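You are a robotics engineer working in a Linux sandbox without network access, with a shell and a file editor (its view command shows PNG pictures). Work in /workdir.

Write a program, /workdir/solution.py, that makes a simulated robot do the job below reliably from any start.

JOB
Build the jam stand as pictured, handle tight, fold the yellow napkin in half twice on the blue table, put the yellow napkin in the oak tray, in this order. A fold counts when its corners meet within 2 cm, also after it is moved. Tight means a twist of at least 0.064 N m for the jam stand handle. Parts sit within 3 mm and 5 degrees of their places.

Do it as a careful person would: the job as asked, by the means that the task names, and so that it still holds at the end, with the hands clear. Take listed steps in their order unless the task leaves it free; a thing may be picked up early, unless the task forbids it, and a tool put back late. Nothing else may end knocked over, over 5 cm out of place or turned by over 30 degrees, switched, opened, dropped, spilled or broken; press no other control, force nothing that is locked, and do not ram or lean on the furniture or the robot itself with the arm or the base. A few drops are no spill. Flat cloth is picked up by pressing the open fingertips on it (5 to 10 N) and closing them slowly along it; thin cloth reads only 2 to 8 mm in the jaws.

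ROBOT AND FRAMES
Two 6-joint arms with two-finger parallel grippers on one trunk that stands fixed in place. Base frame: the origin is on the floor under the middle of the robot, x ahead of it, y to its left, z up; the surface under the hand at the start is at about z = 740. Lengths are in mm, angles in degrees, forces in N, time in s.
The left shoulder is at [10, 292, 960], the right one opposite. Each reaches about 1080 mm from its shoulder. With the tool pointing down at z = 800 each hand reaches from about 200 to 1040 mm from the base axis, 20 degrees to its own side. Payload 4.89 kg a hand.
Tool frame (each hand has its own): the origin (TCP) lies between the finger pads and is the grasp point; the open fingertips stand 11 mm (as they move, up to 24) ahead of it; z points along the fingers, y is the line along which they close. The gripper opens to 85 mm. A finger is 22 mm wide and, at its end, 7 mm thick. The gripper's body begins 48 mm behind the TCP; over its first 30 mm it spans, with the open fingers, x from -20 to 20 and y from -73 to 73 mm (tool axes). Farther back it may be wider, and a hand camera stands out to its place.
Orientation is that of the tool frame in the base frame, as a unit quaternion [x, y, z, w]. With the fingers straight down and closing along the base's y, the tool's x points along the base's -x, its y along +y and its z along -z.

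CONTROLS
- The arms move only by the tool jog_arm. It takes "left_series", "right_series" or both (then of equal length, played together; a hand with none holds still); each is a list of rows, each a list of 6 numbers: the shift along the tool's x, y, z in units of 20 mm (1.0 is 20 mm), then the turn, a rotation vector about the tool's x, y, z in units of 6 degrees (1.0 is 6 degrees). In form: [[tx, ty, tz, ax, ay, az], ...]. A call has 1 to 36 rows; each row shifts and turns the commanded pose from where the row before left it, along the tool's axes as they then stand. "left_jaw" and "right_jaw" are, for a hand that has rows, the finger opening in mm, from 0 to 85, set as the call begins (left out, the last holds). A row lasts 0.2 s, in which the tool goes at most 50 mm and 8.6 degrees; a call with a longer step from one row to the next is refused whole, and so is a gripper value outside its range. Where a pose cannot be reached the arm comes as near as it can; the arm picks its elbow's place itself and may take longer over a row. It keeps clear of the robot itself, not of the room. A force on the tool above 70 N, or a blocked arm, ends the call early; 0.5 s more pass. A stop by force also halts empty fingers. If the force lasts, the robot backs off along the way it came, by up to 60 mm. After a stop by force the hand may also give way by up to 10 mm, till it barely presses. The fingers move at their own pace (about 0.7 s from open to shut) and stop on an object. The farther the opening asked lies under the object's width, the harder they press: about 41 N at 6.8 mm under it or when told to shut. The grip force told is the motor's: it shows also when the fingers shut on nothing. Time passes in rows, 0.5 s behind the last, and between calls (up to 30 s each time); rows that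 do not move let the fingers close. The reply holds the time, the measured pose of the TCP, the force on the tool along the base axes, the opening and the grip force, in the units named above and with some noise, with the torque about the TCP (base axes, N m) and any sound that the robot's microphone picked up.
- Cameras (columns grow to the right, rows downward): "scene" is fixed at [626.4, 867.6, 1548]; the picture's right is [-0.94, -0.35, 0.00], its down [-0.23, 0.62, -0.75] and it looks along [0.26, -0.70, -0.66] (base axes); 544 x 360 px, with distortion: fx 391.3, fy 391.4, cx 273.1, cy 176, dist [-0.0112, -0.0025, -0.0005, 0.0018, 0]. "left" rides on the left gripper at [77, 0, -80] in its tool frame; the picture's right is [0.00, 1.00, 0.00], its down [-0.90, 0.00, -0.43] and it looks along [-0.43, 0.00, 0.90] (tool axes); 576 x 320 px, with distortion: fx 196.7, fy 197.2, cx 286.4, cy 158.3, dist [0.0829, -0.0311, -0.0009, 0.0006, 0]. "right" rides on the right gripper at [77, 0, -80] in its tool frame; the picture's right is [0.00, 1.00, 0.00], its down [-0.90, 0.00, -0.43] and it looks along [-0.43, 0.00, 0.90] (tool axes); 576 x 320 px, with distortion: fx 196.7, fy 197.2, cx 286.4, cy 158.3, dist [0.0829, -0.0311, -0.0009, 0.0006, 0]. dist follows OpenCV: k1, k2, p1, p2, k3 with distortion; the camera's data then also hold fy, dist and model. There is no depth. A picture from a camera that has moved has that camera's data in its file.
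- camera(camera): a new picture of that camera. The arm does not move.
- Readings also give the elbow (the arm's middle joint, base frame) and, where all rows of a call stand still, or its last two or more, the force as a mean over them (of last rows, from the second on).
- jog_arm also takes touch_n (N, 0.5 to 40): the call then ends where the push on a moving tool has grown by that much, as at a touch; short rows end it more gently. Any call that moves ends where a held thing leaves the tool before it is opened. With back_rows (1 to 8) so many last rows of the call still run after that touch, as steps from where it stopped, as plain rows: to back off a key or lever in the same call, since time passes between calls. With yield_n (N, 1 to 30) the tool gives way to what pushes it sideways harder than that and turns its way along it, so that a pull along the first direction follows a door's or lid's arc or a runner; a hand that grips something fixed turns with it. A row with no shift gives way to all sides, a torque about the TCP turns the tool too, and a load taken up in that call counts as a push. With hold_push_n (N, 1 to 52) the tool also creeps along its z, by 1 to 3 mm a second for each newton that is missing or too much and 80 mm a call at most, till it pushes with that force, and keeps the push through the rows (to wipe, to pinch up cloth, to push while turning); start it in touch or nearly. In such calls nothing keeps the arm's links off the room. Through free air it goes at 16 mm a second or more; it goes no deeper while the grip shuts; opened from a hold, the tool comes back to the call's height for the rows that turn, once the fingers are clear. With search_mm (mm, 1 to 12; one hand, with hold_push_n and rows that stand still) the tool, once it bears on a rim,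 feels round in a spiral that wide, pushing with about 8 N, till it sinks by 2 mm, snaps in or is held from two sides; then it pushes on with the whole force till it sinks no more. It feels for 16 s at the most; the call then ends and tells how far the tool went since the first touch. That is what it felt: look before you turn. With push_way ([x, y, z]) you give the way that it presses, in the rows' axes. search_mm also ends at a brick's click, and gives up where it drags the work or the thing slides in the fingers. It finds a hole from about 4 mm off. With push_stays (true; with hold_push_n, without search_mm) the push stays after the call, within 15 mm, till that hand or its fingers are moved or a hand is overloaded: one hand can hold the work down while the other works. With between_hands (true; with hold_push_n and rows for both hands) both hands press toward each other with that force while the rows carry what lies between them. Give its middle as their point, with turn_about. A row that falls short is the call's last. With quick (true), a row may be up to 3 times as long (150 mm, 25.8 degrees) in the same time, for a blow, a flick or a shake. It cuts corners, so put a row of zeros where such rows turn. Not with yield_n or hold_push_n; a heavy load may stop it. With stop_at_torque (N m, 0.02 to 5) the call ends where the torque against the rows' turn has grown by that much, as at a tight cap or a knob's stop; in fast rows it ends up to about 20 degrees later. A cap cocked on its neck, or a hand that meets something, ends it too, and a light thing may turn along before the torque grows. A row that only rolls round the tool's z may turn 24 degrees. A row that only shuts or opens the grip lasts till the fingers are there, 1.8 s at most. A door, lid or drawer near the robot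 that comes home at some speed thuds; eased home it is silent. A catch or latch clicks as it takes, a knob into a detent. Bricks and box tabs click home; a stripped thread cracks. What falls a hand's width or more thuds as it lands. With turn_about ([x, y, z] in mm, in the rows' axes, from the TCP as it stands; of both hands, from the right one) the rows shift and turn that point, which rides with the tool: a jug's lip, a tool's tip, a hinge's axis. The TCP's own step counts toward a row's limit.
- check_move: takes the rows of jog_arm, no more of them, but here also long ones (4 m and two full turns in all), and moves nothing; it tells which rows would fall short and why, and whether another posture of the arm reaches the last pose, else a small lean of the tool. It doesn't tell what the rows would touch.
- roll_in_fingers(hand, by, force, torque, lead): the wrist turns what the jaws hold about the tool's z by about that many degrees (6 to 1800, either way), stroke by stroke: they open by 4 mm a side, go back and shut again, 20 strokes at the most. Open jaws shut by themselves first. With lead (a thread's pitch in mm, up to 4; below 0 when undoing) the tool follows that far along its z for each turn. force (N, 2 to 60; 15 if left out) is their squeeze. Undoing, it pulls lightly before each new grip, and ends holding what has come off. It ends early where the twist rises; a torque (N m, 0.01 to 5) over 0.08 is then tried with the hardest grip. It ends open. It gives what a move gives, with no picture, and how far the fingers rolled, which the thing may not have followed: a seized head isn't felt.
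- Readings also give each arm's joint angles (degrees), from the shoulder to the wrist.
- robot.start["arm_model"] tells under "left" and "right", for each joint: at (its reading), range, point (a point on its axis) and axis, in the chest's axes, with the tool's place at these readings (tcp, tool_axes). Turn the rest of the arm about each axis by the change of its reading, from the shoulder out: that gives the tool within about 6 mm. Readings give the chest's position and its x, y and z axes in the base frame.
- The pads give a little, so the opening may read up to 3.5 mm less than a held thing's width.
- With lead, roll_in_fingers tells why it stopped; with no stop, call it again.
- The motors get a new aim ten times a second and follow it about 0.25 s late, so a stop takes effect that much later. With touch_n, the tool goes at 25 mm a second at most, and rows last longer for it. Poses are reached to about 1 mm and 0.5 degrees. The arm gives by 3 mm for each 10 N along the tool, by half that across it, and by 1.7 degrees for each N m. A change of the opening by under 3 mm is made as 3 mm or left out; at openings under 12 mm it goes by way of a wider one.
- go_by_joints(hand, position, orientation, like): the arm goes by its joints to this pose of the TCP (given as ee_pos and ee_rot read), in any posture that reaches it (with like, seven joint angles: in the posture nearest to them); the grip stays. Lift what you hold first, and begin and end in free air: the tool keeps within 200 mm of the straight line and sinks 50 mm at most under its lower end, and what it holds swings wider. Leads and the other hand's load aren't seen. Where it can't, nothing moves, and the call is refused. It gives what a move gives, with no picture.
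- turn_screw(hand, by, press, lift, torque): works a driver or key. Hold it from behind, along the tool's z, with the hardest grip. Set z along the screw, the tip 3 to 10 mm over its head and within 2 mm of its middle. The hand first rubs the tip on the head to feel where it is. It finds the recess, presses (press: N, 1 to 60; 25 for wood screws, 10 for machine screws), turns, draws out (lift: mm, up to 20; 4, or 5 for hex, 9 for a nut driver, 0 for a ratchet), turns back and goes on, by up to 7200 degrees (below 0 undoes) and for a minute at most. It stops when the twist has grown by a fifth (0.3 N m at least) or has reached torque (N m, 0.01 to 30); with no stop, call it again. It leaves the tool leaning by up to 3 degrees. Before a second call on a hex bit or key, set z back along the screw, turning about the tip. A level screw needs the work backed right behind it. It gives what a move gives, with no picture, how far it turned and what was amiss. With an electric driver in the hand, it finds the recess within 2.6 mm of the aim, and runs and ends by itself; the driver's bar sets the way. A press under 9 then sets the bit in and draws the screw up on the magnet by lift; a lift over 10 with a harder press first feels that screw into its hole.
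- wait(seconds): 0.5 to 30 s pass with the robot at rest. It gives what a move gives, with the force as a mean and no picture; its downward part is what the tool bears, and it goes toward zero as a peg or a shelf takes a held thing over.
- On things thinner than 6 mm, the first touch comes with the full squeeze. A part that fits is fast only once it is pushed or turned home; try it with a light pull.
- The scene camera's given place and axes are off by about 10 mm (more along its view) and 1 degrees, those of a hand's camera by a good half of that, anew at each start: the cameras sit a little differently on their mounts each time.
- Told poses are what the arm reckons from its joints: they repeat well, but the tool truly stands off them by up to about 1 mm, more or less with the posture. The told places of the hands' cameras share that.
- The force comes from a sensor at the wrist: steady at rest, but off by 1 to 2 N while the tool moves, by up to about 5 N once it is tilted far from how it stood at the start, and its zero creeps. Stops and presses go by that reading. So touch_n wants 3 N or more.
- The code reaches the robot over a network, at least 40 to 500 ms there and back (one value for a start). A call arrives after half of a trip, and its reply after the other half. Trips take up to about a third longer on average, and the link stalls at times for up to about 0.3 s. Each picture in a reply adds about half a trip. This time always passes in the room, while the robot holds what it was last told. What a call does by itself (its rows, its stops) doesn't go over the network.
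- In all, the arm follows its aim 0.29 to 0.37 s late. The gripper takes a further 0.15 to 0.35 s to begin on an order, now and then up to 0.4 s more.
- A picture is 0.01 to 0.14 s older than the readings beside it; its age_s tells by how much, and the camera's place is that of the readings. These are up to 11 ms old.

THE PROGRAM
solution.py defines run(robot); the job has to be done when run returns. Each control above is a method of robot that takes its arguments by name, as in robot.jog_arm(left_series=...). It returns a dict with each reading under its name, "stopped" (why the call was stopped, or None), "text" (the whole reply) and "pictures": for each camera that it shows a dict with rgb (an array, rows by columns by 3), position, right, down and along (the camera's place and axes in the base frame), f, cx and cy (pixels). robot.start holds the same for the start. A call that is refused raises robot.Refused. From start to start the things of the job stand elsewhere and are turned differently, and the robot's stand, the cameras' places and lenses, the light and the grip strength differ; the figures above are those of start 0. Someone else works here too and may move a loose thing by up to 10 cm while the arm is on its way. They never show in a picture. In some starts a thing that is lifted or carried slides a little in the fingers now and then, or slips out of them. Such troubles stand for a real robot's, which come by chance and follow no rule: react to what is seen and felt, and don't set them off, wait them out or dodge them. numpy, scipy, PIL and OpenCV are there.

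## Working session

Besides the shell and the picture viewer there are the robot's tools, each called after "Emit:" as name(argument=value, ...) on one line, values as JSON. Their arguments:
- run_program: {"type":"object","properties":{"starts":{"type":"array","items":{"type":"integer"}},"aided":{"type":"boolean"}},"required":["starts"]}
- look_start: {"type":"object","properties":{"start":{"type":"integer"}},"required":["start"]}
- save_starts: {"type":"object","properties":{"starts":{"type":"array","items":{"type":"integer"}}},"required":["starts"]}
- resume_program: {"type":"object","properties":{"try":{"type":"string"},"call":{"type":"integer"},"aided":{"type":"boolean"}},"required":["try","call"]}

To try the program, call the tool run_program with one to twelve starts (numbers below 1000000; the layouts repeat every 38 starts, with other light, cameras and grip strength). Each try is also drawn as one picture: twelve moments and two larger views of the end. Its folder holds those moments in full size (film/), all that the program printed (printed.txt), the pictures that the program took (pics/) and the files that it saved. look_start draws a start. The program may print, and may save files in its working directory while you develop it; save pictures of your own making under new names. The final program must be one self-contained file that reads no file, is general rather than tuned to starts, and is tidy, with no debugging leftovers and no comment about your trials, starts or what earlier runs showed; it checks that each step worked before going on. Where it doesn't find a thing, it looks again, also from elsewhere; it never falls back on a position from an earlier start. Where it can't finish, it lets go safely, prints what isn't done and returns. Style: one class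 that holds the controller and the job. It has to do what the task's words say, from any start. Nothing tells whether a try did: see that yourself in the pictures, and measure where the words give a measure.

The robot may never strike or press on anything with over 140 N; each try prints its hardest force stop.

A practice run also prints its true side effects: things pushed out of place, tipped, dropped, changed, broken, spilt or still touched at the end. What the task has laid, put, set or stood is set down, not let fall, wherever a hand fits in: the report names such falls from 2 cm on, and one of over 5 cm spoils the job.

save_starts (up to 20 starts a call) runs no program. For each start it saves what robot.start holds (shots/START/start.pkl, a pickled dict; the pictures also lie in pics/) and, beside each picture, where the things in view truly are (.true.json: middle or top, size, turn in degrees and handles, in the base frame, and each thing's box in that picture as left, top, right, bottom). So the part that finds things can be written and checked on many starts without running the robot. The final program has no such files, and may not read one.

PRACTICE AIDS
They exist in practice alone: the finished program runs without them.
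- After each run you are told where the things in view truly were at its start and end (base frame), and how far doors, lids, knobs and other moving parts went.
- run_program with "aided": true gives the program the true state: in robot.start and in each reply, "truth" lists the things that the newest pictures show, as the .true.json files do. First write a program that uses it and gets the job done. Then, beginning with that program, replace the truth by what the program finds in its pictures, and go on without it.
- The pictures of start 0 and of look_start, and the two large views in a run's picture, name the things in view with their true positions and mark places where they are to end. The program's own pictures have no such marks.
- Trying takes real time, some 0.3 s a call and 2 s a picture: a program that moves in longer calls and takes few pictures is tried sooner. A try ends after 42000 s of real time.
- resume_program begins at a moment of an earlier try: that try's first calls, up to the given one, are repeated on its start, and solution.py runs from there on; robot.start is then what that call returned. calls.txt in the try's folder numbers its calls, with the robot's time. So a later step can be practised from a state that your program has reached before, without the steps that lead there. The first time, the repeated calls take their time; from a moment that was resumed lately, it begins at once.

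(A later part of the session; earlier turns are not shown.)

```bash
cd /workdir; ls; ls src dev; cat dev/build.sh; cat src/a_head.py src/b_vision.py
```

```text
__pycache__
dev
pics
runs
shots
solution.py
src
start0
view
dev:
base.py
build.sh
col.py
crop.py
dry.py
dry2.py
e1.py
e10.py
e11.py
e12.py
e2.py
e3.py
e4.py
e5.py
e6.py
e7.py
e8.py
e9.py
fix.pkl
h.py
jam6.py
kin.py
mont.py
mounts.pkl
nap10.py
nap11.py
nap12.py
nap6.py
nap7.py
nap8.py
nap9.py
pokes.py
probe.py
r.sh
reach.py
res.sh
sheet.py
show.sh
v1.py
v10.py
v11.py
v12.py
v13.py
v14.py
v15.py
v16.py
v17.py
v18.py
v19.py
v2.py
v20.py
v21.py
v22.py
v23.py
v3.py
v4.py
v5.py
v6.py
v7.py
v8.py
v9.py
vars.py
vis.py
vis2.py
which.py
x1.py
x2.py
x3.py
x4.py
x5.py
xs.sh
xs2.sh
xs3.sh

src:
a_head.py
b_vision.py
c_move.py
d_find.py
e_stand.py
f_napkin.py
g_run.py
z_end.py
#!/bin/bash
cd /workdir
if [ "$1" = final ]; then cat src/*.py > solution.py; else cat src/[a-y]_*.py dev/probe.py > solution.py; fi
python -m py_compile solution.py && wc -l solution.py
"""Builds the jam stand, folds the napkin in half twice and lays it in the tray.

Lengths are in mm, angles in degrees, forces in N. The place of a thing is [x, y, z, yaw],
with z at its foot. The pose of a hand is (position of the TCP, rotation matrix).
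"""
from contextlib import suppress
from types import SimpleNamespace

import cv2
import numpy as np
from scipy.ndimage import gaussian_filter, gaussian_filter1d
from scipy.optimize import least_squares
from scipy.spatial.transform import Rotation, Slerp

TABLE = 740.0
UP = np.array([0.0, 0.0, 1.0])
DOWN = np.diag([-1.0, 1.0, -1.0])
CAMERA = np.array([77.0, 0.0, -80.0])
HANDS = ('left', 'right')
SIDE = {'left': 1, 'right': -1}
STILL = [0.0] * 6


def spin(axis, angle):
    return Rotation.from_rotvec(unit(axis) * angle, degrees=True).as_matrix()


def rx(angle):
    return spin((1, 0, 0), angle)


def ry(angle):
    return spin((0, 1, 0), angle)


def rz(angle):
    return spin((0, 0, 1), angle)


def unit(vector):
    return np.asarray(vector, float) / np.linalg.norm(vector, axis=-1, keepdims=True)


def apart(a, b):
    """Level distance between two points or places."""
    return np.hypot(a[0] - b[0], a[1] - b[1])


def askew(R, S):
    """Angle between two turns."""
    return np.degrees(Rotation.from_matrix(R.T @ S).magnitude())


def wrap(angle, period):
    return (angle + period / 2) % period - period / 2


def shifted(place, offset):
    """The place that lies at an offset in the axes of another one."""
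    return np.r_[place[:3] + rz(place[3]) @ offset, place[3]]


def solid(*levels, straight=(0, 0)):
    """Corners of a convex body from (height, radius) levels, round or with straight sides."""
    return np.array([rz(90 * quarter + angle)[:, 0] * radius + (x * straight[0] / 2, y * straight[1] / 2, height)
                     for height, radius in levels
                     for quarter, (x, y) in enumerate(((1, 1), (-1, 1), (-1, -1), (1, -1)))
                     for angle in range(0, 91, 10)])


def shape(bodies, colour, contrast, level, period=0, face=None):
    """A thing to look for: its convex bodies, its colour, the contrast that shows its outline best, the
    height of its widest part, its symmetry in yaw and, if only one face stands out, the bodies of that face."""
    return SimpleNamespace(bodies=bodies, colour=colour, contrast=contrast, level=level, period=period, face=face or bodies)


def lying(middle, slope, height, grip, width, pitch):
    """How a part lies: where its middle is from its foot, the slope and the height of its axis. And how it is
    taken to be stood up: how far from its foot, its width there, and the angle between it and the fingers."""
    return SimpleNamespace(middle=middle, slope=slope, height=height, grip=grip, width=width, pitch=pitch)


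def laid(bodies, name):
    """The bodies of a part that lies along x, with its middle at the origin and its foot toward -x."""
    part = LYING[name]
    return [(body - part.middle * UP) @ ry(90 - part.slope).T + part.height * UP for body in bodies]


# The parts and their number. The base is long in y, the spoon block in x.
PARTS = {'base': 1, 'block': 1, 'handle': 1, 'marmalade': 1, 'raspberry': 1, 'lid': 2, 'spoon': 2}
BASE_TOP, RECESS_FLOOR, HOLE_FLOOR, STUD, THREAD = 22, 13, 6, 9, 3
RECESS_AT, HOLE_AT, BLOCK_HOLE_AT, POT_HEIGHT, LID_PLUG, KNOB_AT = 53, 32, 26, 60, 6, 111
HANDLE = [solid((0, 8), (11, 8), (18, 5)), solid((18, 5), (93, 5)), solid((93, 5), (99, 14), (112, 14), (116, 9))]
SPOON = [solid((0, 4.5), (3, 6), (62, 6), (84, 4.5)),
         solid(*[(99 - 17 * np.cos(a), 12 * np.sin(a)) for a in np.linspace(0, np.pi, 9)]) * (0.35, 1, 1)]
POT, JAM = [solid((0, 28), (POT_HEIGHT, 28))], [solid((4, 24), (44, 24))]
LID = [solid((LID_PLUG, 28), (9, 28)), solid((0, 9), (27, 9), (29, 6))]

# The seats of the parts, those of the base in the order of the leaflet, and how deep they are.
SEATS = {'base': [('handle', (0, 0, BASE_TOP)), ('marmalade', (0, RECESS_AT, RECESS_FLOOR)), ('raspberry', (0, -RECESS_AT, RECESS_FLOOR))]
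         + [('lid', (0, side * RECESS_AT, RECESS_FLOOR + POT_HEIGHT - LID_PLUG)) for side in (1, -1)]
         + [('spoon', (side * HOLE_AT, 0, HOLE_FLOOR)) for side in (1, -1)],
         'block': [('spoon', (side * BLOCK_HOLE_AT, 0, HOLE_FLOOR)) for side in (-1, 1)]}
DEPTHS = {'handle': STUD - THREAD, 'marmalade': BASE_TOP - RECESS_FLOOR, 'raspberry': BASE_TOP - RECESS_FLOOR,
          'lid': LID_PLUG, 'spoon': BASE_TOP - HOLE_FLOOR}

# How standing parts are taken: height of the grip, opening before it, width in the jaws.
GRIPS = {'marmalade': (57, 72, 56), 'raspberry': (57, 72, 56), 'lid': (39, 35, 17.6), 'spoon': (106, 40, 23.7)}
LYING = {'handle': lying(58, 3.4, 11.3, 70, 9.7, 72), 'spoon': lying(58, 0, 6, 70, 11, 60),
         'marmalade': lying(24, 0, 28, 38, 56, 45), 'raspberry': lying(24, 0, 28, 38, 56, 45)}

SHAPES = {
    'base': shape([solid((2, 45), (4, 47), (19, 47), (BASE_TOP, 45), straight=(0, 92))], 'walnut', 'dark', 22, 180),
    'block': shape([solid((0, 1), (22, 1), straight=(98, 38))], 'ash', 'tint', 22, 180),
    'handle': shape(HANDLE, 'steel', 'odd', 112),
    'marmalade': shape(POT, 'marmalade', 'glow', 44, face=[solid((44, 24))]),
    'raspberry': shape(POT, 'raspberry', 'glow', 44, face=[solid((44, 24))]),
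    'lid': shape(LID, 'beech', 'glow', 9),
    'spoon': shape(SPOON, 'beech', 'glow', 99, 180),
    'lying handle': shape(laid(HANDLE, 'handle'), 'steel', 'odd', 11, 360),
    'lying marmalade': shape(laid(POT, 'marmalade'), 'marmalade', 'red', 28, 360, laid(JAM, 'marmalade')),
    'lying raspberry': shape(laid(POT, 'raspberry'), 'raspberry', 'red', 28, 360, laid(JAM, 'raspberry')),
    'lying spoon': shape(laid(SPOON, 'spoon'), 'beech', 'tint', 6, 360),
    'tray': shape([solid((0, 18), (35, 22), straight=(216, 216))], 'oak', 'tint', 35, 90),
}
# The shapes in which each part may be found loose on the table.
FORMS = {part: [part] * (part not in ('handle', 'spoon')) + ['lying ' + part] * (part in LYING) for part in PARTS}

# The napkin is pinched with this opening, so far inside its hem, which takes up so much of its length.
PINCH, PINCH_INSET, GATHER = 42, 10, 16
# Its corners hang so far over the table's edge, where all layers can be taken together, so far from its side.
OVERHANG, INSET, EDGE_GAP = 16, 15, 2.5


class Job:
    """The controller of both arms and the job that they do."""

    class Hitch(Exception):
        """A step did not go as it should."""

    def __init__(self, robot):
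        self.robot = robot
        self.reply = robot.start
        self.aim = {hand: self.pose(hand) for hand in HANDS}
        self.idle_wrench = {hand: self.wrench(hand) for hand in HANDS}
        self.mounting = {hand: np.zeros(6) for hand in HANDS}
        self.blue = {}
        self.loose = {form: [] for forms in FORMS.values() for form in forms}
        self.riders = {'base': [], 'block': list(SEATS['block'])}
        self.held = None
        self.tight = False
        self.napkin = None
        self.table_edge = None
        self.crest = None

    # ---- Seeing ----

    def look(self, hand):
        return self.make_view(hand, self.robot.camera(camera=hand)['pictures'][hand])

    def make_view(self, hand, picture):
        """A picture with its camera, the pixels not hidden by the fingers and its colour classes."""
        view = SimpleNamespace(
            rgb=picture['rgb'].astype(np.float32), lens=picture['dist'],
            focal=np.array([picture['f'], picture['fy']]), centre=np.array([picture['cx'], picture['cy']]),
            told=(np.array(picture['position']), np.array([picture[k] for k in ('right', 'down', 'along')]).T))
        self.mount(view, self.mounting[hand])
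        view.free = ~self.cover(view, self.fingers(hand))
        self.classify(hand, view)
        return view

    def fingers(self, hand):
        """Convex bodies round the fingers of a hand as they now stand."""
        p, R = self.pose(hand)
        half, tip = self.width(hand) / 2, self.tip(self.width(hand))
        links = ([(14, half - 3, tip + 4), (14, half + 12, tip + 4), (16, half - 4, tip - 45), (16, half + 22, tip - 45)],
                 [(18, half - 4, tip - 38), (18, half + 26, tip - 30), (22, 0, -52), (22, half + 42, -42)])
        return [p + np.array([(e * x, s * y, z) for x, y, z in link for e in (1, -1)]) @ R.T for link in links for s in (1, -1)]

    def classify(self, hand, view):
        """Sorts the pixels by their colour against that of the blue table, allowing for red lost by overexposure."""
        smooth = cv2.GaussianBlur(view.rgb, (0, 0), 0.7)
        logs, clipped = np.log(smooth + 8), smooth > 248
        tones = np.dstack([logs[..., 0] - logs[..., 2], logs[..., 0] - logs[..., 1], logs.mean(2)])
        view.blank = clipped[..., 0] & clipped[..., 2]
        if hand not in self.blue:
            found, seen = self.sample(view, tones, self.grid(view.eye, 450, TABLE, 8), view.free & ~clipped[..., 2])
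            found = found[seen & (found[..., 0] > -0.7)]
            self.blue[hand] = np.median(found[found[:, 0] < np.percentile(found[:, 0], 8) + 0.12], 0)
        blue = self.blue[hand]
        warm, red, light = np.moveaxis(tones - blue, 2, 0)
        r, b = (view.rgb[..., 0] + 8) * np.float32(np.exp(-blue[0])), view.rgb[..., 2] + 8
        scale, tint = np.float32(np.exp(blue[2])), np.tanh(np.log(r / b) / 0.6)
        around = (np.float32(cv2.medianBlur(np.uint8(tint * 120 + 128), 61)) - 128) / 120
        view.contrasts = {'tint': tint, 'odd': np.tanh((tint - around) / 0.22), 'glow': (r - b) / scale, 'dark': -b / scale,
                          'red': np.log((view.rgb[..., 0] + 8) / (view.rgb[..., 1] + 8))}
        lost = clipped[..., 0] * np.maximum((warm - red) / 0.54 - warm, 0)
        plain, restored = self.colours(warm, red, light), self.colours(warm + lost, red + lost, light)
        view.colours = {name: np.float32(plain[name] | restored[name]) for name in plain}

    @staticmethod
    def colours(warm, red, light):
        """Masks of the materials, from the logs of red over blue, of red over green and of the brightness."""
        return {
            'table': abs(warm) < 0.25,
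            'steel': (warm > 0.1) & (warm < 0.36) & (light > -0.6),
            'walnut': (warm > 0.36) & (warm < 1) & (red > 0.52 * warm) & (red < 0.8 * warm) & (light < 0.25),
            'marmalade': ((warm > 1.2) & (red > 0.55) & (red < 0.62 * warm)
                          | (warm > 0.5) & (red > 0.55 * warm) & (red < 0.8 * warm) & (light > 0.05)),
            'raspberry': (warm > 0.3) & (red > 0.82 * warm),
            'beech': (warm > 0.62) & (warm < 1.02) & (abs(red - 0.46 * warm) < 0.045),
            'ash': (warm > 0.42) & (warm < 0.95) & (abs(red - 0.47 * warm) < 0.045),
            'oak': (warm > 0.72) & (warm < 1.3) & (abs(red - 0.435 * warm) < 0.055),
            'yellow': (warm > 1.3) & (red < 0.55),
            'cloth': (warm > 0.33) & (red < 0.16 + 0.2 * warm) & (light > -0.6)}

    @staticmethod
    def mount(view, error):
        """Places the camera of a view, given the shift and turn by which it is off its told place."""
        view.eye = view.told[0] + view.told[1] @ error[:3]
        view.axes = view.told[1] @ Rotation.from_rotvec(error[3:], degrees=True).as_matrix()

    @staticmethod
    def project(view, points):
        """Pixels of points in the base frame; far outside the picture where they can't be in it."""
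        local = (points - view.eye) @ view.axes
        x, y = np.moveaxis(local[..., :2] / np.maximum(local[..., 2:], 1), -1, 0)
        k1, k2, p1, p2, k3 = view.lens
        r = np.minimum(x * x + y * y, 2.8)
        gain = 1 + r * (k1 + r * (k2 + r * k3))
        bent = np.stack([x * gain + 2 * p1 * x * y + p2 * (r + 2 * x * x),
                         y * gain + 2 * p2 * x * y + p1 * (r + 2 * y * y)], -1)
        return np.clip(bent * view.focal + view.centre, -9999, 9999).astype(np.float32)

    def cover(self, view, bodies):
        """The pixels that convex bodies cover."""
        mask = np.zeros(view.rgb.shape[:2], np.uint8)
        for body in bodies:
            cv2.fillConvexPoly(mask, cv2.convexHull(np.int32(self.project(view, body) * 8)), 1, shift=3)
        return mask > 0

    def sample(self, view, image, points, free=None):
        """Values of an image at a table of points, and which of these are in sight."""
        pixels = self.project(view, points)
        free = view.free if free is None else free
        return (cv2.remap(image, pixels, None, cv2.INTER_LINEAR, borderMode=cv2.BORDER_REPLICATE),
                cv2.remap(np.uint8(free), pixels, None, cv2.INTER_NEAREST) > 0)

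    @staticmethod
    def grid(centre, half, z, step):
        steps = np.arange(-half, half + step / 2, step)
        x, y = np.meshgrid(centre[0] + steps, centre[1] + steps, indexing='ij')
        return np.dstack([x, y, np.full_like(x, z)])

    @staticmethod
    def placed(bodies, place):
        return [body @ rz(place[3]).T + place[:3] for body in bodies]

    def outline(self, view, bodies):
        """Points all round the silhouettes of convex bodies, with their outward normals."""
        points, normals = [], []
        for body in bodies:
            local = (body - view.eye) @ view.axes
            flat = np.float32(local[:, :2] / local[:, 2:] * view.focal)
            hull = cv2.convexHull(flat, returnPoints=False)[:, 0]
            hull = np.r_[hull, hull[0]]
            run = np.r_[0, np.cumsum(np.linalg.norm(np.diff(flat[hull], axis=0), axis=1))]
            stops = np.arange(1, run[-1], max(2, run[-1] / 200))
            before, at, after = (np.transpose([np.interp(stops + d, run, c) for c in body[hull].T]) for d in (-1, 0, 1))
            normal = unit(np.cross(after - before, at - view.eye))
            points.append(at)
            normals.append(normal * np.sign(((at - body.mean(0)) * normal).sum(1))[:, None])
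        return np.vstack(points), np.vstack(normals)

    def fit(self, view, name, guess, hidden=(), play=(20, 20, 0, 20), reach=7):
        """Moves a shape onto the edges in a view.

        hidden: bodies that may stand in front of it. play: how far each number of the guess may be off.
        Returns the place, the share of the outline that is in sight, and the share of that on an edge.
        """
        kind, place, grow = SHAPES[name], np.array(guess, float), 0.0
        free = view.free & (cv2.dilate(np.uint8(self.cover(view, hidden)), np.ones((5, 5), np.uint8)) == 0)
        image = view.contrasts[kind.contrast]
        stiff = 4 / np.maximum(np.r_[np.multiply(play, (1, 1, 1, kind.period > 0)), 1], 1e-3) ** 2
        for span in (reach, reach / 2 + 1, 3, 2.5):
            bodies = self.placed(kind.face, place)
            if ((np.vstack(bodies) - view.eye) @ view.axes[:, 2]).min() < 20:
                return place, 0.0, 0.0
            points, normals = self.outline(view, bodies)
            pixel = np.linalg.norm(points - view.eye, axis=1).mean() / view.focal[0]
            margin, count = 10, int(4 * span / pixel) + 1
            offsets = np.arange(-count - margin, count + margin + 1) * pixel / 4 + grow
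            values, seen = self.sample(view, image, points[:, None] + offsets[:, None] * normals[:, None], free)
            outer = self.sample(view, image, (points + 2 * pixel * normals)[None], ~self.cover(view, bodies))[1][0]
            inner = ~outer & self.sample(view, image, points[None], np.ones_like(free))[1][0]
            seen = seen.all(1) & outer
            sight = seen.sum() / max((~inner).sum(), 1)
            if seen.sum() < 12:
                return place, 0.0, 0.0
            fall = -gaussian_filter1d(values[seen], 3, axis=1, order=1)[:, margin:-margin]
            best, sharp = fall.argmax(1), fall.max(1)
            real = (best > 0) & (best < 2 * count) & (sharp > max(0.25 * np.median(sharp), 0.006))
            if real.sum() < 10:
                return place, sight, 0.0
            off, normals, arms = offsets[margin + best[real]], normals[seen][real], points[seen][real] - place[:3]
            rates = np.c_[normals, np.radians(np.cross(arms, normals)[:, 2]), np.ones(len(off))]
            weights = np.ones(len(off))
            for k in range(8):
                change = np.linalg.solve(rates.T * weights @ rates + np.diag(stiff),
                                         rates.T * weights @ off - stiff * np.r_[place - guess, 0])
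                miss = off - rates @ change
                weights = 1 / (1 + (miss / max(0.4 * pixel, span / 2 ** k)) ** 2)
            place, grow = place + change[:4], np.clip(change[4], -2, 2)
        return place, sight, (abs(miss + change[4] - grow) < max(0.8, 0.8 * pixel)).sum() / seen.sum()

    def candidates(self, view, name, centre, reach, z=TABLE):
        """Rough places, with scores, where a patch of a thing's colour has its form."""
        kind = SHAPES[name]
        size = np.linalg.norm(np.vstack(kind.face)[:, :2], axis=1).max()
        step = max(2.0, size / 40)
        half = int((size + 12) / step) + 1
        points = self.grid(centre, reach + size, z + kind.level, step)
        own, seen = self.sample(view, view.colours[kind.colour], points)
        seen = np.float32(seen)
        rim = cv2.getStructuringElement(cv2.MORPH_ELLIPSE, (2 * int(max(10 / step, 3)) + 1,) * 2)
        yaws, scores = np.arange(0, max(kind.period, 1), 6), []

        def share(kernel):
            total, count = (cv2.filter2D(image, -1, kernel / kernel.sum(), borderType=cv2.BORDER_CONSTANT)
                            for image in (own * seen, seen))
            return total / np.maximum(count, 0.7)

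        for yaw in yaws:
            inside = np.zeros((2 * half + 1,) * 2, np.uint8)
            for body in self.placed(kind.face, np.array([0, 0, 0, yaw])):
                cv2.fillConvexPoly(inside, cv2.convexHull(np.int32((body[:, 1::-1] / step + half) * 8)), 1, shift=3)
            scores.append(share(inside) - share(cv2.dilate(inside, rim) - inside))
        score, turn, found = np.max(scores, 0), yaws[np.argmax(scores, 0)], []
        score[abs(points[..., :2] - centre[:2]).max(2) > reach] = 0
        while score.max() > 0.27 and len(found) < 4:
            at = np.unravel_index(score.argmax(), score.shape)
            found.append((np.r_[points[at], turn[at]] - [0, 0, kind.level, 0], score[at]))
            score[np.linalg.norm(points - points[at], axis=2) < min(1.5 * size, 60)] = 0
        return found

    def from_above(self, views, colour, points):
        """For points on a level, the share of the views that see a colour there, and how many see them."""
        votes, count = np.zeros((2,) + points.shape[:2])
        for view in views:
            values, seen = self.sample(view, view.colours[colour], points, view.free & ~view.blank)
            seen &= np.linalg.norm(points - view.eye, axis=2) < 2.2 * (view.eye[2] - points[..., 2])
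            votes += values * seen
            count += seen
        return votes / np.maximum(count, 1), count

    def cloth(self, views, centre, z=TABLE + 2):
        """The napkin as it lies: the points that it covers, the rectangle round them, and whether it is all in sight."""
        points = self.grid(centre, 420, z, 1.5)
        share, count = self.from_above(views, 'cloth', points)
        mask = np.uint8((share > 0.5) & (points[..., 0] > (self.table_edge or 0)))
        narrow, wide = (cv2.morphologyEx(mask, cv2.MORPH_CLOSE, np.ones((size, size), np.uint8)) for size in (3, 17))
        mask = narrow | wide & (cv2.dilate(np.uint8(count == 0), np.ones((5, 5), np.uint8)))
        labels = cv2.connectedComponents(cv2.morphologyEx(mask, cv2.MORPH_OPEN, np.ones((5, 5), np.uint8)))[1]
        yellow = np.bincount(labels.ravel(), (self.from_above(views, 'yellow', points)[0] * (labels > 0)).ravel())
        if yellow.max() < 300:
            return None
        mask = labels == yellow.argmax()
        border = (cv2.dilate(np.uint8(mask), np.ones((5, 5), np.uint8)) > 0) & ~mask
        covered = points[mask][:, :2]
        yaw = wrap(cv2.minAreaRect(np.float32(covered))[2], 90)
        low, high = np.percentile(covered @ rz(yaw)[:2, :2], [0.5, 99.5], axis=0)
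        return SimpleNamespace(points=covered, centre=rz(yaw) @ np.r_[(low + high) / 2, z], yaw=yaw,
                               size=(high - low) / 0.99, whole=(count[border] > 0).mean() > 0.97)

    def sightings(self, views, centre, z, search):
        """Directions, in each camera's axes, toward patches of the napkin's check that three views or more show."""
        points, half, tops, rows = self.grid(centre, 220, z, 1.0), 20, [], []
        for view in views:
            top, seen = self.sample(view, np.log((view.rgb[..., 2] + 20) / (view.rgb[..., 0] + 20)), points)
            rays = points - view.eye
            seen &= (rays @ view.axes[:, 2]) * np.linalg.norm(rays, axis=2) / -rays[..., 2] < 520
            tops.append((cv2.GaussianBlur(top, (0, 0), 1.5), seen))
        for i, j in np.mgrid[33:408:24, 33:408:24].reshape(2, -1).T:
            wide = np.s_[i - half - search:i + half + search + 1, j - half - search:j + half + search + 1]
            showing = [k for k, (_, seen) in enumerate(tops) if seen[wide].all()]
            if len(showing) < 3:
                continue
            patch, row = tops[showing[0]][0][i - half:i + half + 1, j - half:j + half + 1], np.zeros((len(views), 3))
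            if patch.std() < 0.08:
                continue
            for k in showing:
                score = cv2.matchTemplate(tops[k][0][wide], patch, cv2.TM_CCOEFF_NORMED)
                a, b = np.unravel_index(score.argmax(), score.shape)
                if score[a, b] > 0.8 and min(a, b) > 0 and max(a, b) < 2 * search:
                    fine = [(c[0] - c[2]) / (2 * (c[0] - 2 * c[1] + c[2])) for c in (score[a - 1:a + 2, b], score[a, b - 1:b + 2])]
                    row[k] = unit((points[i, j] + np.r_[np.add((a, b), fine) - search, 0] - views[k].eye) @ views[k].axes)
            if row.any(1).sum() >= 3:
                rows.append(row)
        return np.array(rows)

    def solve_mounting(self, views, centre):
        """The camera's error at which the sightings of all views meet, or None if they don't."""
        def misses(error):
            for view in views:
                self.mount(view, error)
            eyes = np.array([view.eye for view in views])
            rays = np.einsum('kab,nkb->nka', np.array([view.axes for view in views]), sightings)
            across = (np.eye(3) - rays[..., None] * rays[..., None, :]) * used[..., None, None]
            meet = np.linalg.solve(across.sum(1), np.einsum('nkab,kb->na', across, eyes)[..., None])[..., 0]
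            return np.einsum('nkab,nkb->nka', across, meet[:, None] - eyes)[used], np.median(meet[:, 2])

        def dissent(error):
            for view in views:
                self.mount(view, error)
            share, count = self.from_above(views, 'cloth', self.grid(centre, 260, z, 6))
            return (share * (1 - share) * count).sum()

        z, tilts = TABLE + 1, np.arange(-3.75, 4, 0.75)
        error = min((np.array([0, 0, 0, a, b, 0]) for a in tilts for b in tilts), key=dissent)
        dissent(error)
        for search in (13, 5, 3):
            sightings = self.sightings(views, centre, z, search)
            if len(sightings) < 15:
                return None
            used = sightings.any(2)
            error = least_squares(lambda e: np.r_[misses(e)[0].ravel(), e / [6, 6, 6, 0.6, 0.6, 0.6]],
                                  error, loss='soft_l1', f_scale=0.5).x
            miss, z = misses(error)
        return error if np.median(np.linalg.norm(miss, axis=1)) < 0.4 and abs(z - TABLE) < 5 else None
```

```bash
cd /workdir; cat src/c_move.py src/d_find.py
```

```text
    # ---- Moving ----

    def pose(self, hand):
        return np.array(self.reply[hand + '_ee_pos']), Rotation.from_quat(self.reply[hand + '_ee_rot']).as_matrix()

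    def width(self, hand):
        return self.reply[hand + '_width']

    def wrench(self, hand):
        return np.array([self.reply[hand + '_force'], self.reply[hand + '_torque']])

    @staticmethod
    def tip(opening):
        """How far the fingertips stand ahead of the TCP."""
        return np.interp(opening, [0, 20, 40, 60, 85], [24.5, 24, 22.5, 19, 11])

    def by_tips(self, point, R, opening=0):
        """The pose that puts the middle between the fingertips at a point."""
        return np.asarray(point, float) - self.tip(opening) * R[:, 2], R

    def send(self, control, hands, **arguments):
        """Calls a control and notes the poses from which the next rows start: the measured ones, less the arm's give."""
        try:
            self.reply = control(**arguments)
        except self.robot.Refused as refusal:
            raise self.Hitch(str(refusal))
        pressing = self.reply['stopped'] or 'touch_n' in arguments or 'hold_push_n' in arguments
        for hand in hands:
            p, R = self.pose(hand)
            if not pressing and np.linalg.norm((self.wrench(hand) - self.idle_wrench[hand])[0]) < 6:
                self.idle_wrench[hand] = self.wrench(hand)
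            force, torque = self.wrench(hand) - self.idle_wrench[hand]
            self.aim[hand] = p - R @ (force @ R * [0.15, 0.15, 0.3]), Rotation.from_rotvec(-1.7 * torque, degrees=True).as_matrix() @ R

    def jog(self, rows, jaw, **options):
        """Plays rows. Tells whether a touch that was asked for ended them; any other stop is a hitch."""
        for hand in rows:
            if jaw is not None:
                options[hand + '_jaw'] = jaw
        for first in range(0, max(map(len, rows.values())), 36):
            series = {hand + '_series': rows[hand][first:first + 36] for hand in rows}
            self.send(self.robot.jog_arm, rows, **series, **options)
            stop = self.reply['stopped']
            if stop and 'touch_n' in options and 'changed by as much' in stop:
                return True
            if stop:
                raise self.Hitch(stop)
        return False

    def move(self, ways, jaw=None, step=40.0, pause=0, **options):
        """Moves hands together along straight lines through their lists of poses, with a pause of so many rows at each."""
        rows, now = {hand: [] for hand in ways}, dict(self.aim)
        for poses in zip(*ways.values()):
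            legs = {}
            for hand, (p, R) in zip(ways, poses):
                start, S = now[hand]
                now[hand] = np.asarray(p, float), S if R is None else R
                legs[hand] = S, now[hand][0] - start, Rotation.from_matrix(S.T @ now[hand][1]).as_rotvec(degrees=True)
            count = int(max(max(np.linalg.norm(shift) / step, np.linalg.norm(turn) / 8) for _, shift, turn in legs.values())) + 1
            for hand, (S, shift, turn) in legs.items():
                for k in range(count):
                    R = S @ Rotation.from_rotvec(turn * k / count, degrees=True).as_matrix()
                    rows[hand].append((np.r_[shift @ R / 20, turn / 6] / count).tolist())
                rows[hand] += [STILL] * pause
        if self.jog({hand: rows[hand] + [STILL] * (not pause) for hand in ways}, jaw, **options):
            return True
        for hand in ways:
            p, R = self.pose(hand)
            if np.linalg.norm(p - now[hand][0]) > 10 or askew(R, now[hand][1]) > 6:
                raise self.Hitch(f'the {hand} hand did not get to its aim')
        return False

    def go(self, hand, p, R=None, **options):
        return self.move({hand: [(p, R)]}, **options)

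    def stay(self, hands, jaw=None, rows=3, **options):
        self.jog({hand: [STILL] * rows for hand in hands}, jaw, **options)

    def joints(self, hand, p, R):
        """The six angles with which an arm takes a pose in its usual posture, or None."""
        model, joints = self.robot.start['arm_model'][hand], [0, 1, 3, 4, 5, 6]
        chest = np.array(self.robot.start['chest axes']).T
        p, R = (p - np.array(self.robot.start['chest position'])) @ chest, chest.T @ R
        home = np.array(model['at'])[joints]
        angles = home + (0, 0, 0, 0, 0, np.degrees(np.arctan2(R[0, 1] + R[1, 0], R[1, 1] - R[0, 0])))
        for _ in range(60):
            turn, shift, points, axes = np.eye(3), np.zeros(3), [], []
            for k, angle in zip(joints, angles - home):
                point, joint = np.array(model['point'][k]), spin(model['axis'][k], angle)
                points.append(turn @ point + shift)
                axes.append(turn @ unit(model['axis'][k]))
                turn, shift = turn @ joint, shift + turn @ (point - joint @ point)
            tcp, tool = turn @ model['tcp'] + shift, turn @ np.array(model['tool_axes']).T
            error = np.r_[(p - tcp) / 200, Rotation.from_matrix(R @ tool.T).as_rotvec()]
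            if abs(error).max() < 2e-3:
                return np.r_[angles[:5], wrap(angles[5], 360)]
            rates = np.vstack([np.cross(axes, tcp - points).T / 200, np.transpose(axes)])
            change = rates.T @ np.linalg.solve(rates @ rates.T + 1e-3 * np.eye(6), error)
            angles += np.degrees(change * min(1, 0.4 / abs(change).max()))
            angles[2] = max(angles[2], 2)
        return None

    def reaches(self, hand, p, R, bend=15):
        """Whether an arm can take a pose with its elbow still bent and its wrist clear of its stops."""
        angles = self.joints(hand, p, R)
        return angles is not None and angles[2] > bend and -60 < angles[3] < 268 and 20 < angles[4] < 160 and abs(angles[5]) < 168

    def room(self, poses, opening, but=None):
        """For each pose, the least gap between the hand, with what it holds, and the things on the table."""
        half = opening / 2
        balls = [(0, side * y, z, radius) for side in (1, -1) for y, z, radius in
                 ((half + 2, self.tip(opening) - 9, 10), (half + 9, -8, 12), (half + 12, -30, 15), (half / 2 + 32, -55, 20))]
        balls = np.array(balls + [(0, 0, -68, 20), (0, 0, -115, 40), (0, 0, -190, 45), (80, 0, -95, 30)])
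        if self.held:
            corners = np.vstack(self.held_bodies(np.zeros(3), np.eye(3)))[::3]
            balls = np.vstack([balls, np.c_[corners, np.zeros(len(corners))]])
        posts = [(0, 0, 0, 0)]
        for name, place in self.things():
            if but is None or apart(place, but) > 8:
                for body in SHAPES[name].bodies:
                    low, high = body.min(0), body.max(0)
                    radius = (high - low)[:2].min() / 2
                    posts += [np.r_[shifted(place, np.r_[at, high[2]])[:3], radius]
                              for at in np.linspace(low[:2] + radius, high[:2] - radius, 5)]
        posts = np.array(posts)
        gaps = np.array([p + balls[:, :3] @ R.T for p, R in poses])[:, :, None] - posts[:, :3]
        aside = np.maximum(np.linalg.norm(gaps[..., :2], axis=3) - posts[:, 3], 0)
        return (np.hypot(aside, np.maximum(gaps[..., 2], 0)) - balls[:, 3, None]).min((1, 2))

    def raised(self, hand, p, R, z):
        """A position lifted to a height, and drawn in if that is beyond the arm's reach."""
        if p[2] >= z:
            return p
        spots = [np.array([p[0] - back, p[1], z]) for back in range(0, 120, 12)]
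        return next((spot for spot in spots if self.reaches(hand, spot, R, 10)), spots[0])

    def route(self, p, R, opening):
        """The lowest way of the right hand to a pose that passes everything: up, across by a slight detour or none, and down."""
        start, S = self.aim['right']
        roll, last = self.reply['right_joint angles'][6], self.joints('right', p, R)
        turns = [S, rz(last[0] - (roll + last[5]) / 2) @ DOWN, R] if last is not None and abs(last[5] - roll) > 140 else [S, R]
        blend = Slerp(np.linspace(0, 1, len(turns)), Rotation.from_matrix(turns))(np.linspace(0, 1, 26)).as_matrix()
        last_gap = np.clip(self.room([(p, R)], opening)[0] - 3, 5, 20)
        for z in np.arange(min(start[2], p[2], 1000), 1020, 12):
            a, b = self.raised('right', start, S, z), self.raised('right', p, R, z)
            for detour in (0, 0.25, -0.25, 0.45, -0.45) if self.held else (0,):
                middle = (a + b) / 2 + detour * np.cross(UP, b - a)
                way = np.linspace([a, middle], [middle, b], 13, axis=1).reshape(-1, 3)
                gaps = np.minimum(last_gap + np.linalg.norm(way - p, axis=1) / 4, 20)
                if ((self.room(zip(way, blend), opening) > gaps).all()
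                        and (not detour or (middle[:2] > (660, -540)).all() and self.reaches('right', middle, blend[13]))):
                    return [(a, S), (middle, blend[13]), (b, R), (p, R)]
        return [(a, S), ((a + b) / 2, blend[13]), (b, R), (p, R)]

    def travel(self, p, R, jaw=None):
        way = self.route(p, R, max(self.width('right'), jaw or 0))
        self.move({'right': way}, jaw, *((30, 2) if self.held else (40, 1)))

    def overlook(self, hand, point, distance, roll=0):
        """A pose whose camera has a point in the middle of the part of its picture that the fingers leave free."""
        for lean in range(-8, 40, 4):
            R = rx(roll) @ ry(-lean) @ DOWN
            p = np.asarray(point[:3], float) - R @ (CAMERA + distance * ry(-8)[:, 2])
            if self.reaches(hand, p, R, 25):
                break
        return p, R

    def park(self, hand):
        return [(np.array([580, SIDE[hand] * 330, 1040]), DOWN)]

    # ---- Knowing where things are ----

    def calibrate(self, hand):
        """Finds how a hand's camera truly sits, from six views of the napkin's check."""
        side, other = SIDE[hand], HANDS[hand == 'left']
        self.move({other: self.park(other), hand: [((740, side * 60, 1000), DOWN)]}, jaw=85)
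        for _ in range(3):
            views = [self.look(hand)]
            napkin = self.cloth(views, (830, 0))
            if napkin is None:
                self.go(hand, self.aim[hand][0] + (0, side * 150, 0))
                continue
            for offset, yaw, pitch in (((-115, 30, 120), 0, -25), ((-45, 70, 130), 75, -10), ((-85, 90, 180), 75, 15),
                                       ((-105, 50, 120), 0, 15), ((-75, 10, 140), -75, 25)):
                self.go(hand, napkin.centre + np.multiply(offset, (1, side, 1)), rz(-side * yaw) @ ry(pitch) @ DOWN)
                views.append(self.look(hand))
            self.go(hand, napkin.centre + (-95, side * 60, 260), DOWN)
            error = self.solve_mounting(views, napkin.centre)
            if error is not None:
                self.mounting[hand] = error
                return views
        raise self.Hitch(f'the {hand} camera could not be calibrated on the napkin')

    def things(self):
        """Shapes and places of all parts that are known to be on the table."""
        return [thing for name, places in self.loose.items() for place in places
                for thing in [(name, place)] + self.riding(name, place)]

    def riding(self, name, place):
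        return [(rider, shifted(place, offset)) for rider, offset in self.riders.get(name, ())]

    def lacking(self, part):
        """How many parts of a kind are neither known to be in a seat nor to be loose on the table."""
        seated = [name for riders in self.riders.values() for name, _ in riders]
        return PARTS[part] - seated.count(part) - sum(len(self.loose[form]) for form in FORMS[part])

    def held_bodies(self, p, R):
        return [p + (self.held.foot + body @ self.held.axes.T) @ R.T for body in SHAPES[self.held.name].bodies]

    def refine(self, view, name, guess, **options):
        """Fits a thing in a view, minding whatever may stand in front of it."""
        level = guess[2] + SHAPES[name].level
        others = [(other, place) for other, places in self.loose.items() if other != name for place in places]
        others += [rider for other, place in others + [(name, guess)] for rider in self.riding(other, place)]
        hidden = [body for other, place in others if other != name or apart(place, guess) > 12
                  for body in self.placed(SHAPES[other].bodies, place) if body[:, 2].max() > level + 8]
        if self.held:
            hidden += self.held_bodies(*self.pose('right'))
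        guesses = [guess]
        if name.startswith('lying'):
            guesses = [shifted(guess, (slide, 0, 0)) + (0, 0, 0, turn) for turn in (0, 180) for slide in (0, -8, 8)]
        elif name == 'spoon':
            guesses = [guess + (0, 0, 0, turn) for turn in (0, 25, -25, 55, -55, 90)]
        place, sight, match = max((self.fit(view, name, start, hidden, **options) for start in guesses), key=lambda found: found[2])
        place[3] = wrap(place[3], SHAPES[name].period or 360)
        return place, sight, match

    def search(self, view, name, centre, reach):
        """The things of a shape that a view shows clearly: how clearly, the shape and the place."""
        found, least = [], 0.55 if name == 'base' and self.riders['base'] else 1
        for guess, score in self.candidates(view, name, np.asarray(centre), reach):
            place, sight, match = self.refine(view, name, guess)
            if sight > 0.5 * least and match > 0.6 and score * match > 0.45 * least:
                found.append((score * match, name, place))
        return sorted(found, key=lambda thing: -thing[0])

    def note_seated(self, view, carrier, seat):
        """Counts a part as being in a seat of the base or the block if a view shows it there."""
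        name, due = seat[0], shifted(self.loose[carrier][0], seat[1])
        place, sight, match = self.refine(view, name, due, play=(10, 10, 0, 10))
        clear, near = (0.42, 6) if name in ('handle', 'spoon') else (0.68, 4.5)
        if sight > 0.3 and match > clear and apart(place, due) < near:
            self.riders[carrier].append(seat)

    def find_more(self, view, part, centre):
        """Looks for what is lacking of a kind of part, in its seats and then on the table."""
        for carrier, seats in SEATS.items():
            for seat in seats:
                if seat[0] == part and self.lacking(part) and self.loose[carrier] and seat not in self.riders[carrier]:
                    self.note_seated(view, carrier, seat)
        found = [thing for form in FORMS[part] if self.lacking(part) for thing in self.search(view, form, centre, 290)]
        for _, form, place in sorted(found, key=lambda thing: -thing[0]):
            if self.lacking(part) and all(part not in other or apart(place, at) > 35 for other, at in self.things()):
                self.loose[form].append(place)

    def survey(self):
        """Looks over the parts, from one place after another, until each is found where it now is."""
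        for x, y in ((745, -340), (900, -400), (720, -500), (900, -200), (680, -200), (780, -40)):
            self.travel(*self.overlook('right', (x, y, TABLE), 360), jaw=85)
            view = self.look('right')
            for name, places in self.loose.items():
                fits = [(old,) + self.refine(view, name, old) for old in places]
                places[:] = [old if sight < 0.5 else new for old, new, sight, match in fits if sight < 0.3 or match > 0.55]
            for part in filter(self.lacking, PARTS):
                self.find_more(view, part, (x + 60, y))
            if not any(map(self.lacking, PARTS)):
                return
        raise self.Hitch('not found: ' + ', '.join(filter(self.lacking, PARTS)))

    def confirm(self, name, index=0):
        """Takes a close look at a loose thing just before acting on it."""
        old = self.loose[name][index]
        place, sight, match = self.refine(self.look('right'), name, old)
        if sight < 0.08 or match < 0.5:
            raise self.Hitch(f'the {name} is no longer where it was')
        if name == 'base' and apart(place, old) < 4:
            place = old + wrap(place - old, 180) * sight / (sight + 0.5)
        self.loose[name][index] = place
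        return place
```

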